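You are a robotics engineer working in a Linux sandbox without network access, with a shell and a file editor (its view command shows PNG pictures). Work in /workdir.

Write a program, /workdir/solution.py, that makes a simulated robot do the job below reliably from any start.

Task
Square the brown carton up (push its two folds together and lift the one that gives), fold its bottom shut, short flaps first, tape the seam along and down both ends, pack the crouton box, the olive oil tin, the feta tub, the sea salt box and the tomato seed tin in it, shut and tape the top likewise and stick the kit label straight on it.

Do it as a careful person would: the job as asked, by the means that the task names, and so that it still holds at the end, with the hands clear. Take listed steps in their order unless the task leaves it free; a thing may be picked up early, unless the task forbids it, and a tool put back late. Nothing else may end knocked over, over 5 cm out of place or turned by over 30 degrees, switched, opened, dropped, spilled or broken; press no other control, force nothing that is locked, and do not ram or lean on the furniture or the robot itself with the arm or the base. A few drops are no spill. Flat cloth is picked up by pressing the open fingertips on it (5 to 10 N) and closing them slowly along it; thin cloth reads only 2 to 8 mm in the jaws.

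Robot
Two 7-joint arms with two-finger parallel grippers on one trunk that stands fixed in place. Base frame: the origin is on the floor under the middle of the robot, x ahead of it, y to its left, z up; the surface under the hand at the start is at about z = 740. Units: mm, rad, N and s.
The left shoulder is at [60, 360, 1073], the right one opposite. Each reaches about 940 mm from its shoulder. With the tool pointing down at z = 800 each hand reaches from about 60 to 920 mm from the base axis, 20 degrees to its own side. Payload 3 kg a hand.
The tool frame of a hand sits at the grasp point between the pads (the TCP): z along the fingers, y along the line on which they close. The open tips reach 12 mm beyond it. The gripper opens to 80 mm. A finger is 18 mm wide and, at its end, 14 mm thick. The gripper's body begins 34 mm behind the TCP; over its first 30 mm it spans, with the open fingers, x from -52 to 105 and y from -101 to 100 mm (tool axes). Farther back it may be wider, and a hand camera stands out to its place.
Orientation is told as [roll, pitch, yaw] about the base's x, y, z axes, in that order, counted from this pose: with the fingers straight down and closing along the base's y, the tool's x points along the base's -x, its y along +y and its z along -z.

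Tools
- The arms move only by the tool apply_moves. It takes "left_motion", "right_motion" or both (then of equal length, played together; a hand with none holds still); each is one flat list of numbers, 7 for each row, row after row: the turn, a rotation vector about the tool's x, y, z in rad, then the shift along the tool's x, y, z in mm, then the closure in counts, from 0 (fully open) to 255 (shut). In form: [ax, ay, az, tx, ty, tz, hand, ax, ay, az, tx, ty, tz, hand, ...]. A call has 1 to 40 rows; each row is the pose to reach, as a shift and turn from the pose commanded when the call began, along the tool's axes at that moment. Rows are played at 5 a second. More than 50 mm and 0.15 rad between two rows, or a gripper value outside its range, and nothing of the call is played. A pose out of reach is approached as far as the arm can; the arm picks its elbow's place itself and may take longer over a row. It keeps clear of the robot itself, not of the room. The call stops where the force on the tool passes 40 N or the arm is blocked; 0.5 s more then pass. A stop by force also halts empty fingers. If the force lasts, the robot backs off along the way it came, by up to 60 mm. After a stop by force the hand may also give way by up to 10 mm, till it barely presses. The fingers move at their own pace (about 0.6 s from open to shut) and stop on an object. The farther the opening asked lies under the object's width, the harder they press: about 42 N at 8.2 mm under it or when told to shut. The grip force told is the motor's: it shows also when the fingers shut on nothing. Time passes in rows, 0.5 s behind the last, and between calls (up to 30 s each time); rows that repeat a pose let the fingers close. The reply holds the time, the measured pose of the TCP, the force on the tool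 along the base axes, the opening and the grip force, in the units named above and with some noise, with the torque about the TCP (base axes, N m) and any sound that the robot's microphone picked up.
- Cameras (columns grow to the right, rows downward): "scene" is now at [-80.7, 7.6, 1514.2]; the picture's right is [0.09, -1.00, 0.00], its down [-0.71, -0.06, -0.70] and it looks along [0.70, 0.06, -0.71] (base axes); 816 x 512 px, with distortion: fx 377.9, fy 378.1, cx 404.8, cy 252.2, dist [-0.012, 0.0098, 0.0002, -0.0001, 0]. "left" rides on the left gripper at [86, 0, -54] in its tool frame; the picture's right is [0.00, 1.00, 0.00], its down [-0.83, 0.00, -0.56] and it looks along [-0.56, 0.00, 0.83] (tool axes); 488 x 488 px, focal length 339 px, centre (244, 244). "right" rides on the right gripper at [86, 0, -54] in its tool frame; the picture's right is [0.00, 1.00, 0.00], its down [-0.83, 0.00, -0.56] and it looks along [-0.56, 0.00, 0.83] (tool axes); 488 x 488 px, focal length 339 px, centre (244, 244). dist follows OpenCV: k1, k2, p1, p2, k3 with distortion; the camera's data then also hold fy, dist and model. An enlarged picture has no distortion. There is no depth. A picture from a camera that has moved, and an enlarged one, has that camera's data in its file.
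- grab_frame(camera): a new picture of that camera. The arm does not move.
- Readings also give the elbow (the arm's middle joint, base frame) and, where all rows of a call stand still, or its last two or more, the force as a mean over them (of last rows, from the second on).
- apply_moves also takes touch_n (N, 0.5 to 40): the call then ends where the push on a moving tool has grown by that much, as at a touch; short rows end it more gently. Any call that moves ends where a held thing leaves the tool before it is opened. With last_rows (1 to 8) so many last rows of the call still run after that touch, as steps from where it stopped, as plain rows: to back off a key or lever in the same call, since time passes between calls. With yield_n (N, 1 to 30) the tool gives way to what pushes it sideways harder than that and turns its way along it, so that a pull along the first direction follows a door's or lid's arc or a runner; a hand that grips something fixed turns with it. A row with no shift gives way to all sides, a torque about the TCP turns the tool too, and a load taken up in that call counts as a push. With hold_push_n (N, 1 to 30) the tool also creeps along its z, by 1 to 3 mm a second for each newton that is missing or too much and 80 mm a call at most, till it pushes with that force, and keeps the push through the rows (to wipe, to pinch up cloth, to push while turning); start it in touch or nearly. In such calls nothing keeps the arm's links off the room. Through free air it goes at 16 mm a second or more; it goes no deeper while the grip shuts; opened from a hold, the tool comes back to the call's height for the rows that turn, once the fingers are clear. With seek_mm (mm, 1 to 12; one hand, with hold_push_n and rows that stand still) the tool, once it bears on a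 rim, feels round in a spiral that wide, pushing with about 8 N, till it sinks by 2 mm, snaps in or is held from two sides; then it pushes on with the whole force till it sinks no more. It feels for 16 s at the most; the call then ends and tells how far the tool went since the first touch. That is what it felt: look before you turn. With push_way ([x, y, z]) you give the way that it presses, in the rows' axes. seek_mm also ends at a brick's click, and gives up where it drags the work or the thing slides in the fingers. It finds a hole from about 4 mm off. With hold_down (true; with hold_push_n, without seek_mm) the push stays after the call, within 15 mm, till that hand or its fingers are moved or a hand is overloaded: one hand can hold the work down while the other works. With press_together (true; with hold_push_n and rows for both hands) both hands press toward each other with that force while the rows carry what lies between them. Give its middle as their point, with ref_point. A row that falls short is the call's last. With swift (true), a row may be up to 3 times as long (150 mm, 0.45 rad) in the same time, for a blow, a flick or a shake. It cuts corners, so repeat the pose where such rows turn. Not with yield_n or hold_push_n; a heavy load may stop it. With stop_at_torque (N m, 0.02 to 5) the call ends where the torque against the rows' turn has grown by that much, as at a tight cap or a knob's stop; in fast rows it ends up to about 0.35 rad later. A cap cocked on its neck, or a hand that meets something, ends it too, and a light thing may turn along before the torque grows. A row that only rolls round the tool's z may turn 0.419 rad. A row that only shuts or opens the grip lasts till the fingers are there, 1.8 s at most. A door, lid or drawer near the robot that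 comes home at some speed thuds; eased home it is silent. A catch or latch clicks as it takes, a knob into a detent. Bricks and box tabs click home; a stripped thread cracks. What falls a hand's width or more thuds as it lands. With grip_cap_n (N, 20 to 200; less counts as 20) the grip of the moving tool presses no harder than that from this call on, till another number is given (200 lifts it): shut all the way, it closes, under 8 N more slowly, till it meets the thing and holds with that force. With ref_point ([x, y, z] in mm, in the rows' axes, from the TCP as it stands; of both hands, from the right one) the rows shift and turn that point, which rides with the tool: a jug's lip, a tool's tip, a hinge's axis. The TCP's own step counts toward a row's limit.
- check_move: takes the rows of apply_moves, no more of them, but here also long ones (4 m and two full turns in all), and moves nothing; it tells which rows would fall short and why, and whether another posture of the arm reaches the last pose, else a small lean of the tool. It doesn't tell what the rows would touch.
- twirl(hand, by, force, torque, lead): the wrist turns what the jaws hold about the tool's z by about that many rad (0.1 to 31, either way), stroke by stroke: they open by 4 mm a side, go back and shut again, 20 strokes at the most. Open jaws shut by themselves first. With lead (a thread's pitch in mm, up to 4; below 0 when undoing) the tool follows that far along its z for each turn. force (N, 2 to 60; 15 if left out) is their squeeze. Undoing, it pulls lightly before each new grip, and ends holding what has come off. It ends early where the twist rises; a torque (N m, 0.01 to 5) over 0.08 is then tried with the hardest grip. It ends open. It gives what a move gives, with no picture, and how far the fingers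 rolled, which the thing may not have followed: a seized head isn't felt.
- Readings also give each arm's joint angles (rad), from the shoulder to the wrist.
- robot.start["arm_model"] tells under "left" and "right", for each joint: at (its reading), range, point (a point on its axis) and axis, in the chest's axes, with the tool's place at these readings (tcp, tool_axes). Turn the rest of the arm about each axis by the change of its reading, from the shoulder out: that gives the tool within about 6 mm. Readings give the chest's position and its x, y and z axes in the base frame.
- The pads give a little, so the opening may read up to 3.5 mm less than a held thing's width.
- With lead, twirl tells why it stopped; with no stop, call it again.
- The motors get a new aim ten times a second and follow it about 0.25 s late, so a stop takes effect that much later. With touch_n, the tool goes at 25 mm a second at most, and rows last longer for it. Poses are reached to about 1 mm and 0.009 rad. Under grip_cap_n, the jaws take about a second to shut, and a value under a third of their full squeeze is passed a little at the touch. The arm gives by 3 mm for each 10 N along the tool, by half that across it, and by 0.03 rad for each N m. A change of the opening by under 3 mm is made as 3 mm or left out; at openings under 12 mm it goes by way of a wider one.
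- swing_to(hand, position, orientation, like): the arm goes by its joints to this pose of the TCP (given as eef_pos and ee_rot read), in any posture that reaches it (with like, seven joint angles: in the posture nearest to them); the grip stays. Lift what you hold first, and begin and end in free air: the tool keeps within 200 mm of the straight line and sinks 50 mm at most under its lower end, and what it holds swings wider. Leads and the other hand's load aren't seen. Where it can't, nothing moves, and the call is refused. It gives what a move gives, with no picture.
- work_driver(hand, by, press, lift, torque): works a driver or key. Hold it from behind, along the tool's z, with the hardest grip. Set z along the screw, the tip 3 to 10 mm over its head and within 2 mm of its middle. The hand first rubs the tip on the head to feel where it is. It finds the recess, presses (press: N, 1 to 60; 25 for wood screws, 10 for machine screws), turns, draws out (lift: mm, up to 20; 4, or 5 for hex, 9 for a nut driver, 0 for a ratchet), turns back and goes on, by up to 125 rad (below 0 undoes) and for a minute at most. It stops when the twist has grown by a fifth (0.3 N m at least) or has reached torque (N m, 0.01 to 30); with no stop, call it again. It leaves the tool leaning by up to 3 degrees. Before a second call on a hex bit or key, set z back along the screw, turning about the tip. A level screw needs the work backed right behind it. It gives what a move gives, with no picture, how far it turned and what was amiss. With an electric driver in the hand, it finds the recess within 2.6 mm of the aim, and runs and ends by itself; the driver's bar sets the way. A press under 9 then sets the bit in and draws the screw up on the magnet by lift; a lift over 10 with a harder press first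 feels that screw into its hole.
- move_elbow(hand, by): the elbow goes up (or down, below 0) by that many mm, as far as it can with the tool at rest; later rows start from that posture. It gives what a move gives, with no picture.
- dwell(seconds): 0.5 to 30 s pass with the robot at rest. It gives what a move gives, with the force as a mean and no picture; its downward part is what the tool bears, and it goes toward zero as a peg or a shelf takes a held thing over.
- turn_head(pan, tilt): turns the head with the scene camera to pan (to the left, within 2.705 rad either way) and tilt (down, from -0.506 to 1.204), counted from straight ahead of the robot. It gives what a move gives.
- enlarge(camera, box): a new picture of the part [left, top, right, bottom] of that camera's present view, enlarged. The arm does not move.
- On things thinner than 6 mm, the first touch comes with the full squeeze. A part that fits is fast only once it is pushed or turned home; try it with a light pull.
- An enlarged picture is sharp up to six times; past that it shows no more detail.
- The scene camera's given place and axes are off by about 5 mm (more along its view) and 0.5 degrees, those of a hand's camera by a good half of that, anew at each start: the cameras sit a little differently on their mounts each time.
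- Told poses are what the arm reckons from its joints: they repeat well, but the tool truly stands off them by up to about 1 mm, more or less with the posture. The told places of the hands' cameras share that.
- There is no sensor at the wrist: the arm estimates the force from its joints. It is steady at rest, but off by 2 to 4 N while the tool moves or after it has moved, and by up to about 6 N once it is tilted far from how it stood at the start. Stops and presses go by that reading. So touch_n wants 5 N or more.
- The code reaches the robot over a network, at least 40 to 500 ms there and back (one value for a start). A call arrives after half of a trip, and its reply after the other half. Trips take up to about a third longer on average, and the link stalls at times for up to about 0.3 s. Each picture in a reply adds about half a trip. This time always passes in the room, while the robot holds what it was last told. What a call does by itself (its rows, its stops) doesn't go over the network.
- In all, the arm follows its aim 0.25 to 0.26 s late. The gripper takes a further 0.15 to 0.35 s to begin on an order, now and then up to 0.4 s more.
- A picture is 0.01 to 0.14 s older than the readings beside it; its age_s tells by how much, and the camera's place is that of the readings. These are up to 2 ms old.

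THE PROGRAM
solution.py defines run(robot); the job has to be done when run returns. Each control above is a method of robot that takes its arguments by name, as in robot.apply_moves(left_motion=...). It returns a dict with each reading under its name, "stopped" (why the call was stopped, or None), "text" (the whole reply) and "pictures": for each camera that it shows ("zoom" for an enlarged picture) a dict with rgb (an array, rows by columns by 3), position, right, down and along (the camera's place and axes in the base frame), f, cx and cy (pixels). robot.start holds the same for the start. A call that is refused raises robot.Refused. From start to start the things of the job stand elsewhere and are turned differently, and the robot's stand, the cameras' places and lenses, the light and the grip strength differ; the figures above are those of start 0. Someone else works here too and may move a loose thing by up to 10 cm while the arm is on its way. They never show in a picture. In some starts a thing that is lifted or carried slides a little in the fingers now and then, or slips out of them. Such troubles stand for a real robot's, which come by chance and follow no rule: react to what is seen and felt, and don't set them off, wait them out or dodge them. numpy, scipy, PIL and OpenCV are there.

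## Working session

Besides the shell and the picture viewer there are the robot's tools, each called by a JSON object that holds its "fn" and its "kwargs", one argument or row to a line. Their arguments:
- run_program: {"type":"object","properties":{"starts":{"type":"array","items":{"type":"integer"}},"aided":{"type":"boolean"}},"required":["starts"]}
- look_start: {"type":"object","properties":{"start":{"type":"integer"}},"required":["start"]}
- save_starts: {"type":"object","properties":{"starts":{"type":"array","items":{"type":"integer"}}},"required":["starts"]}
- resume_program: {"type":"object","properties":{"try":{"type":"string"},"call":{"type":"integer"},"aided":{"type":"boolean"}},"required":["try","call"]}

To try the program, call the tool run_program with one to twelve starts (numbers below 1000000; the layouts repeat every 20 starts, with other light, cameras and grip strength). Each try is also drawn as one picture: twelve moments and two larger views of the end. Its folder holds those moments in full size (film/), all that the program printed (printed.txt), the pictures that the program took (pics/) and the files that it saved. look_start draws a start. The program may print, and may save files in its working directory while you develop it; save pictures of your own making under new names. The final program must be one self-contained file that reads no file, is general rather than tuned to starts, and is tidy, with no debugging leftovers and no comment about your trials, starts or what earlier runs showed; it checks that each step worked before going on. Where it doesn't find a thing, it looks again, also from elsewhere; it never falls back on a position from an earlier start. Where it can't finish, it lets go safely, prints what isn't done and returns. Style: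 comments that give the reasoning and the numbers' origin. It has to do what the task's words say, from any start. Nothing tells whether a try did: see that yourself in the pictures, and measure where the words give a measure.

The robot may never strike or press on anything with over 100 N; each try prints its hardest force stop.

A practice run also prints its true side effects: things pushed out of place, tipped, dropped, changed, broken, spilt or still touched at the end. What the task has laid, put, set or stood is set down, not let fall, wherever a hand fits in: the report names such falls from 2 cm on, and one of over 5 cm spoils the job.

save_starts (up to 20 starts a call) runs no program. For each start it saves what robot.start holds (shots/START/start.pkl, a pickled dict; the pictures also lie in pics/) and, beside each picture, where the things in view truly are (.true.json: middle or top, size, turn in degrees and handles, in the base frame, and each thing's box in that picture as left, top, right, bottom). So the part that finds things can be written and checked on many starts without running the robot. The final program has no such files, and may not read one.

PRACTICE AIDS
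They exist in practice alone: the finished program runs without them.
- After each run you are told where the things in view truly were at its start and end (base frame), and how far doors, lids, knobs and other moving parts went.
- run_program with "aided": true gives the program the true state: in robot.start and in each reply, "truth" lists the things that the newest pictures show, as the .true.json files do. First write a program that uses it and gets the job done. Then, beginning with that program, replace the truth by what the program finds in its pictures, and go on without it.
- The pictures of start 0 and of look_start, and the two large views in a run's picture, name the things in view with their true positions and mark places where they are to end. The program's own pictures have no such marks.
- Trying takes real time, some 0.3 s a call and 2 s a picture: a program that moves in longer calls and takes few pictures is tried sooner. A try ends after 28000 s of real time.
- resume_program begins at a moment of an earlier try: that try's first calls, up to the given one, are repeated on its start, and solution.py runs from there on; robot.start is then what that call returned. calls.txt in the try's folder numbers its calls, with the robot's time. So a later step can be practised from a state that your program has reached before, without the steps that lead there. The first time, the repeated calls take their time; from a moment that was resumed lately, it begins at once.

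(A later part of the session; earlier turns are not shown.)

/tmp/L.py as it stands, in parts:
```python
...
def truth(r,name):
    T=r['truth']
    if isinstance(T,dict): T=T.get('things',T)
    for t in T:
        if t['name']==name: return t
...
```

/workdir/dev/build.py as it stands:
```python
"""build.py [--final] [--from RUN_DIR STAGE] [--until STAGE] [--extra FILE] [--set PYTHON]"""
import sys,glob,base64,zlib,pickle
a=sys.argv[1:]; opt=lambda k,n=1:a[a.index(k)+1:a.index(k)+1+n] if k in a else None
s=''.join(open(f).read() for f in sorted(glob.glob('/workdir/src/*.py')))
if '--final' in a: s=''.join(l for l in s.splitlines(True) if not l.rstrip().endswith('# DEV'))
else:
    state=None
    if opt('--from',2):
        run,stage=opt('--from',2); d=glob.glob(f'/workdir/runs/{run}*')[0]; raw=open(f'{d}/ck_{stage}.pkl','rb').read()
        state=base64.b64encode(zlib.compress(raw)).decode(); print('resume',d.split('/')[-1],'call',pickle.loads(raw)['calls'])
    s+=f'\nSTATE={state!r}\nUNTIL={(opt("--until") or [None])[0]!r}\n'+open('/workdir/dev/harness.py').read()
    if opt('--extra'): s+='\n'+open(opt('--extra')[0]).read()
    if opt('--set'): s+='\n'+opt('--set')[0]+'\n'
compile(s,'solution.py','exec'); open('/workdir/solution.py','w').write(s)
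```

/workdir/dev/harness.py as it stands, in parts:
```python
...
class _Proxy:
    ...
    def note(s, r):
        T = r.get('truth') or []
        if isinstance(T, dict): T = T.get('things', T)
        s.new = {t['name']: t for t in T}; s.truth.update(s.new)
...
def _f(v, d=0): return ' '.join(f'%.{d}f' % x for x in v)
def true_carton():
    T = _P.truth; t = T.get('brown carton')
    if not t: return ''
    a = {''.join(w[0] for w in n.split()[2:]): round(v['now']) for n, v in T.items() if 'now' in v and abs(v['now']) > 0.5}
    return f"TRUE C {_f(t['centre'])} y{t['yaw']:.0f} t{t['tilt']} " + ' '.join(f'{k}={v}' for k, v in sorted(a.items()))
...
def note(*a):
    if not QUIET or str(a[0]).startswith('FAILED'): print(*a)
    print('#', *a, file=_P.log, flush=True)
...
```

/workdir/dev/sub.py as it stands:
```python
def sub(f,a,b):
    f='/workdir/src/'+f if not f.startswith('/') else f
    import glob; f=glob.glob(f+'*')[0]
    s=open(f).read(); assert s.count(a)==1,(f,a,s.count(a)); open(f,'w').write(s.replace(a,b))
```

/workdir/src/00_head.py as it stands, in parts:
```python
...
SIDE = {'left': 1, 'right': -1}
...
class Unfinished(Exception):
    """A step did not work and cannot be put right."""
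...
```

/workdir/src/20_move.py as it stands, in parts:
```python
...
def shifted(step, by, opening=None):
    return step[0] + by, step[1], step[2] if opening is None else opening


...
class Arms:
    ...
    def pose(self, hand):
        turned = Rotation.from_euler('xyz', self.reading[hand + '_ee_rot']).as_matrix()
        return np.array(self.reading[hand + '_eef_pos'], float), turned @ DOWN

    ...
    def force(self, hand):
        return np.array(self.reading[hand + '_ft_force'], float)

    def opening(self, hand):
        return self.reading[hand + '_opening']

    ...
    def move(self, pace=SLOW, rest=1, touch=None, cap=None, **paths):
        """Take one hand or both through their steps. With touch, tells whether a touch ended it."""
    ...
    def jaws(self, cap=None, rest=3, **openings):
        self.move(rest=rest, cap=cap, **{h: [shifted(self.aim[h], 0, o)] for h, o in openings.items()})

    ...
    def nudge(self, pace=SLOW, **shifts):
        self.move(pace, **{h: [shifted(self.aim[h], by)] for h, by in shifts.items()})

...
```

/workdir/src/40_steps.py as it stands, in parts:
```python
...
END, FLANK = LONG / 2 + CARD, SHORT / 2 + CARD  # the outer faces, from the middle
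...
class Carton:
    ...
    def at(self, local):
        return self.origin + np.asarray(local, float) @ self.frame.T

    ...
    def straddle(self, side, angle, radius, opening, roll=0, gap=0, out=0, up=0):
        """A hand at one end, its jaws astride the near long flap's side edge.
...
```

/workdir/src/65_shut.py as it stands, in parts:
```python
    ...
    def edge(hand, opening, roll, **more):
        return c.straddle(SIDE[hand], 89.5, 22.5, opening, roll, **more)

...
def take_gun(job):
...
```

View /tmp/a.png

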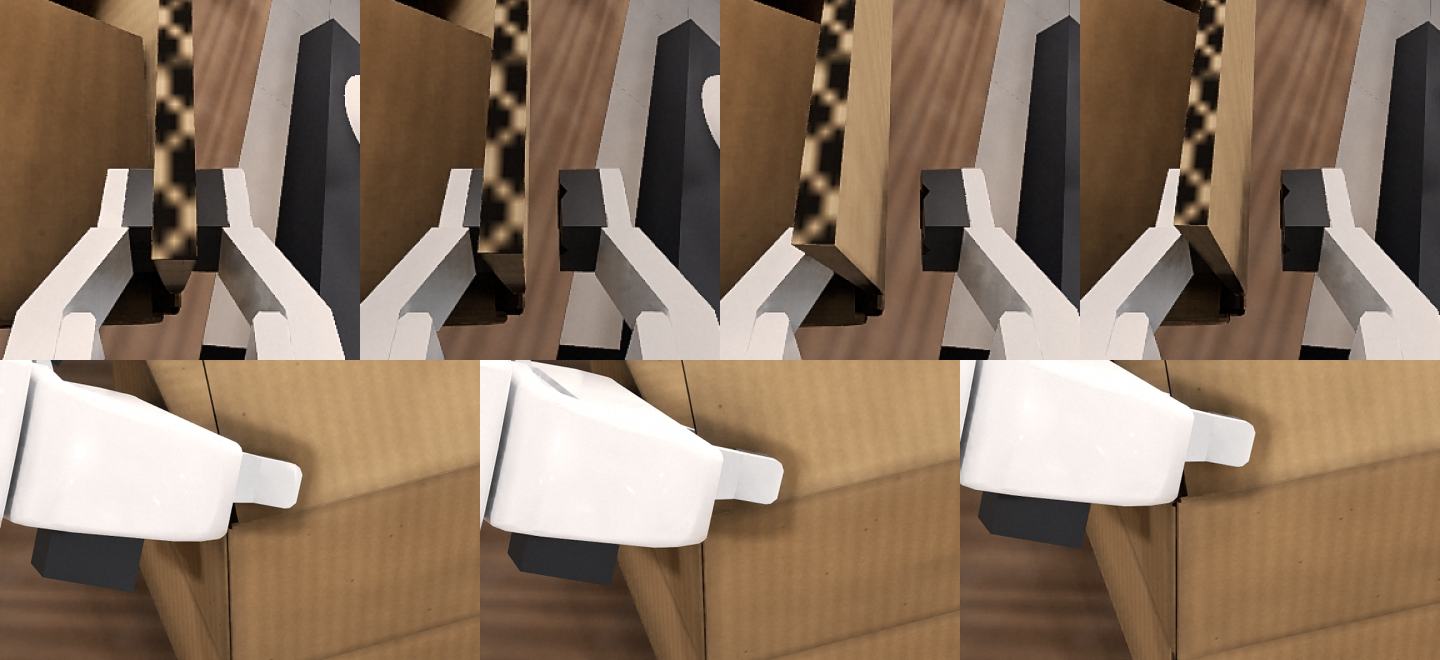

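```bash
cd /workdir && ./py - <<'E'
from sub import sub
sub('65_','''    def edge(hand, opening, roll, **more):
        return c.straddle(SIDE[hand], 89.5, 22.5, opening, roll, **more)

''','''    def edge(hand, opening, roll, **more):
        return c.straddle(SIDE[hand], 89.5, 22.5, opening, roll, **more)

    def unhook(hand):
        """The inner finger is wedged between the two flaps. Drawn upward, it would take the carton along."""
        step = edge(hand, 14, 38)
        arms.move(rest=3, **{hand: [step, shifted(step, 4 * SIDE[hand] * step[1][:, 1])]})
        arms.move(5, **{hand: [edge(hand, 14, 38, up=8, out=14)]})

    def st(n):  # DEV
        T = _P.truth; t = T['brown carton']; d = (np.array(t['centre']) - c.at(((-1 if c.bottom_up else 1) * (FLANK - 1.75), 0, -46.5))) @ c.frame  # DEV
        w = 'bottom' if c.bottom_up else 'top'; note('fold', n, 'd', _f(d), 'y%.0f t%d' % (t['yaw'] + 90 - c.yaw, t['tilt']), *['%.0f' % T[f'brown carton {k} {w} flap']['now'] for k in ('front', 'back', 'left', 'right')], 'L', _f(arms.force('left') @ c.frame), 'R', _f(arms.force('right') @ c.frame))  # DEV

''')
sub('65_','''    note('fold grip', arms.opening('left'), arms.opening('right'), true_carton())  # DEV
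''','''    st('grip')  # DEV
''')
sub('65_','''    arms.jaws(left=12)
    arms.move(left=[edge('left', 12, 34, up=up) for up in (5, 12, 25, 42)])
    arms.jaws(left=0)
    arms.jaws(right=12)
    arms.move(right=[edge('right', 12, 34, up=up) for up in (5, 12, 25)] + [edge('right', 20, 34, up=25, out=50)])
    arms.move(left=[edge('left', 0, roll, up=42) for roll in (40, 45, 50, 54)])
''','''    unhook('left')
    st('unhook')  # DEV
    arms.move(left=[edge('left', 22, 37, up=20, out=14), edge('left', 22, 36, up=42)])
    st('up')  # DEV
    arms.jaws(left=0)
    unhook('right')
    arms.move(right=[edge('right', 22, 37, up=25, out=50)])
    st('out')  # DEV
    arms.move(left=[shifted(edge('left', 0, roll, up=42), -1.5 * Z) for roll in (40, 45, 50, 55)])
    st('roll')  # DEV
''')
sub('65_','''    arms.move(left=[edge('left', 22, 54, up=42, out=50)])
''','''    arms.move(left=[edge('left', 22, 54, up=42, out=50)])
    st('over')  # DEV
''')
sub('65_','''    c.flaps[0] = 90
''','''    st('near')  # DEV
    c.flaps[0] = 90
''')
sub('65_','''    note('folded', _f(arms.force('left')), '|', _f(arms.force('right')), true_carton())  # DEV
''','''    st('far')  # DEV
''')
E
cat > /tmp/x.py <<'E'
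def tape_bottom(job):
    a=job.arms
    take_gun(job)
    def st(n):
        t=_P.truth['green tape gun']; print(n,a.reading['time'],_f(a.pose('right')[0]),a.opening('right'),a.reading['right_finger_force'],t['centre'],t['yaw'],t['tilt'],a.heard)
    st('lifted')
    for i in range(4): a.move(rest=9,right=[a.aim['right']]); st('still')
    for by in ((60,-60,20),(60,-60,20),(0,0,60),(0,0,60),(-60,0,0),(60,0,0),(0,0,-60)):
        a.nudge(12,right=np.array(by,float)); st('slow')
    raise Unfinished('x')
E
./py dev/build.py --from 070_start1 tape_bottom --extra /tmp/x.py
```

```text
resume 070_start1 call 152
```

```bash
cd /workdir && wc -l src/*.py && cat /tmp/x.py
```

```text
    87 src/00_head.py
    41 src/05_box.py
   181 src/10_arm.py
   182 src/20_move.py
   159 src/30_view.py
    89 src/32_fit.py
   228 src/35_find.py
    43 src/38_eyes.py
   297 src/40_steps.py
   190 src/45_plan.py
   149 src/50_job.py
   105 src/55_goods.py
   104 src/60_erect.py
   211 src/65_shut.py
    79 src/70_pack.py
    59 src/75_label.py
     6 src/90_run.py
  2210 total
def tape_bottom(job):
    a=job.arms
    take_gun(job)
    def st(n):
        t=_P.truth['green tape gun']; print(n,a.reading['time'],_f(a.pose('right')[0]),a.opening('right'),a.reading['right_finger_force'],t['centre'],t['yaw'],t['tilt'],a.heard)
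    st('lifted')
    for i in range(4): a.move(rest=9,right=[a.aim['right']]); st('still')
    for by in ((60,-60,20),(60,-60,20),(0,0,60),(0,0,60),(-60,0,0),(60,0,0),(0,0,-60)):
        a.nudge(12,right=np.array(by,float)); st('slow')
    raise Unfinished('x')
```

{"fn": "resume_program", "kwargs": {
  "try": "070_start1",
  "call": 152,
  "aided": true
}}

```text
start 1: the program ran to its end; ended at 338 s after 17 calls; force stops 0; side effects: kit gun is still touched; picture: runs/072_start1/film.png
truly, at the start (base frame, mm): brown carton middle [510.0, 135.0, 742.0], turned -79.0 degrees; crouton box middle [337.0, 300.0, 760.0], turned -90.0 degrees; brown carton inside top [467.0, 127.0, 828.0], turned -79.0 degrees; olive oil tin middle [407.0, 422.0, 756.0], turned 167.0 degrees; feta tub middle [436.0, 326.0, 758.0], turned 173.0 degrees; sea salt box middle [517.0, 467.0, 756.0], turned 128.0 degrees; tomato seed tin middle [409.0, -481.0, 751.0], turned 133.0 degrees; kit label middle [630.0, 371.0, 815.0], turned -110.0 degrees; brown carton back wall middle [543.0, -31.0, 752.0], turned to 178.0 degrees (shut 90.0, open 0.0); brown carton back bottom flap middle [451.0, -50.0, 752.0], turned to 0.0 degrees (shut 90.0, open 0.0); brown carton back top flap middle [635.0, -13.0, 752.0], turned to 0.0 degrees (shut 90.0, open 0.0); brown carton front bottom flap middle [418.0, 117.0, 742.0], turned to 0.0 degrees (shut 90.0, open 0.0); brown carton left wall middle [504.0, 170.0, 749.0], turned to 2.0 degrees (shut 90.0, open 0.0); brown carton front top flap middle [602.0, 153.0, 742.0], turned to 0.0 degrees (shut 90.0, open 0.0); brown carton left bottom flap middle [415.0, 152.0, 749.0], turned to 0.0 degrees (shut 90.0, open 0.0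); brown carton left top flap middle [592.0, 187.0, 749.0], turned to 0.0 degrees (shut 90.0, open 0.0)
truly, at the end (base frame, mm): brown carton middle [494.0, -70.0, 876.0], turned -65.0 degrees; crouton box middle [337.0, 300.0, 760.0], turned -90.0 degrees; olive oil tin middle [407.0, 422.0, 756.0], turned 167.0 degrees; feta tub middle [436.0, 326.0, 758.0], turned 173.0 degrees; sea salt box middle [517.0, 467.0, 756.0], turned 128.0 degrees; tomato seed tin middle [409.0, -481.0, 751.0], turned 133.0 degrees; kit label middle [630.0, 371.0, 815.0], turned -110.0 degrees; green tape gun middle [541.0, -361.0, 902.0], turned 4.0 degrees; brown carton left bottom flap middle [540.0, 38.0, 925.0], turned to 87.7 degrees (shut 90.0, open 0.0); brown carton left wall middle [522.0, 77.0, 876.0], turned to 89.6 degrees (shut 90.0, open 0.0); brown carton back bottom flap middle [624.0, -10.0, 957.0], turned to 45.9 degrees (shut 90.0, open 0.0); brown carton front bottom flap middle [525.0, -56.0, 954.0], turned to 52.0 degrees (shut 90.0, open 0.0); planter pot middle [469.0, -595.0, 769.0], turned -90.0 degrees; brown carton back wall middle [652.0, 3.0, 876.0], turned to 90.4 degrees (shut 90.0, open 0.0); brown carton right bottom flap middle [607.0, -105.0, 925.0], turned to 87.2 degrees (shut 90.0, open 0.0); brown carton left top flap middle [522.0, 77.0, 787.0], turned to 0.0 degrees (shut 90.0, open 0.0)
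truly, parts that move: brown carton back wall turns from 90 (shut) to 0 (open) degrees: 178 at the start, 45 to 178 on the way, 90.4 at the end; brown carton back bottom flap turns from 90 (shut) to 0 (open) degrees: 0 at the start, 0 to 90.3 on the way, 45.9 at the end; brown carton back top flap turns from 90 (shut) to 0 (open) degrees: 0 at the start, 0 to 2.4 on the way, 1.5 at the end; brown carton front bottom flap turns from 90 (shut) to 0 (open) degrees: 0 at the start, -0.3 to 90.3 on the way, 52 at the end; brown carton left wall turns from 90 (shut) to 0 (open) degrees: 2 at the start, 2 to 135 on the way, 89.6 at the end; brown carton front top flap turns from 90 (shut) to 0 (open) degrees: 0 at the start, -2.2 to 0.3 on the way, -1.1 at the end; brown carton left bottom flap turns from 90 (shut) to 0 (open) degrees: 0 at the start, 0 to 100.3 on the way, 87.7 at the end; brown carton left top flap turns from 90 (shut) to 0 (open) degrees: 0 at the start, 0 to 0 on the way, 0 at the end
lifted 319.0 430 -305 882 22.0 39.7 [465.0, -284.0, 878.0] 5.0 0 
still 322.0 430 -306 882 22.0 39.2 [464.0, -285.0, 877.0] 5.0 0 
still 324.9 430 -306 882 22.0 38.7 [464.0, -285.0, 877.0] 5.0 0 
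still 327.8 430 -306 882 22.0 39.1 [464.0, -285.0, 877.0] 5.0 0 
still 330.8 430 -306 882 22.0 38.7 [464.0, -285.0, 877.0] 5.0 0 
slow 334.2 489 -363 902 22.0 38.6 [524.0, -343.0, 898.0] 5.0 1 
FAILED in tape_bottom call 168 Stopped('stopped in row 9 (right hand): the arm was blocked; the commanded pose is now the measured one') ['tape_bottom:2327', 'nudge:445', 'move:409']
calls 169 refused 0 t 337.3 wall 47
```

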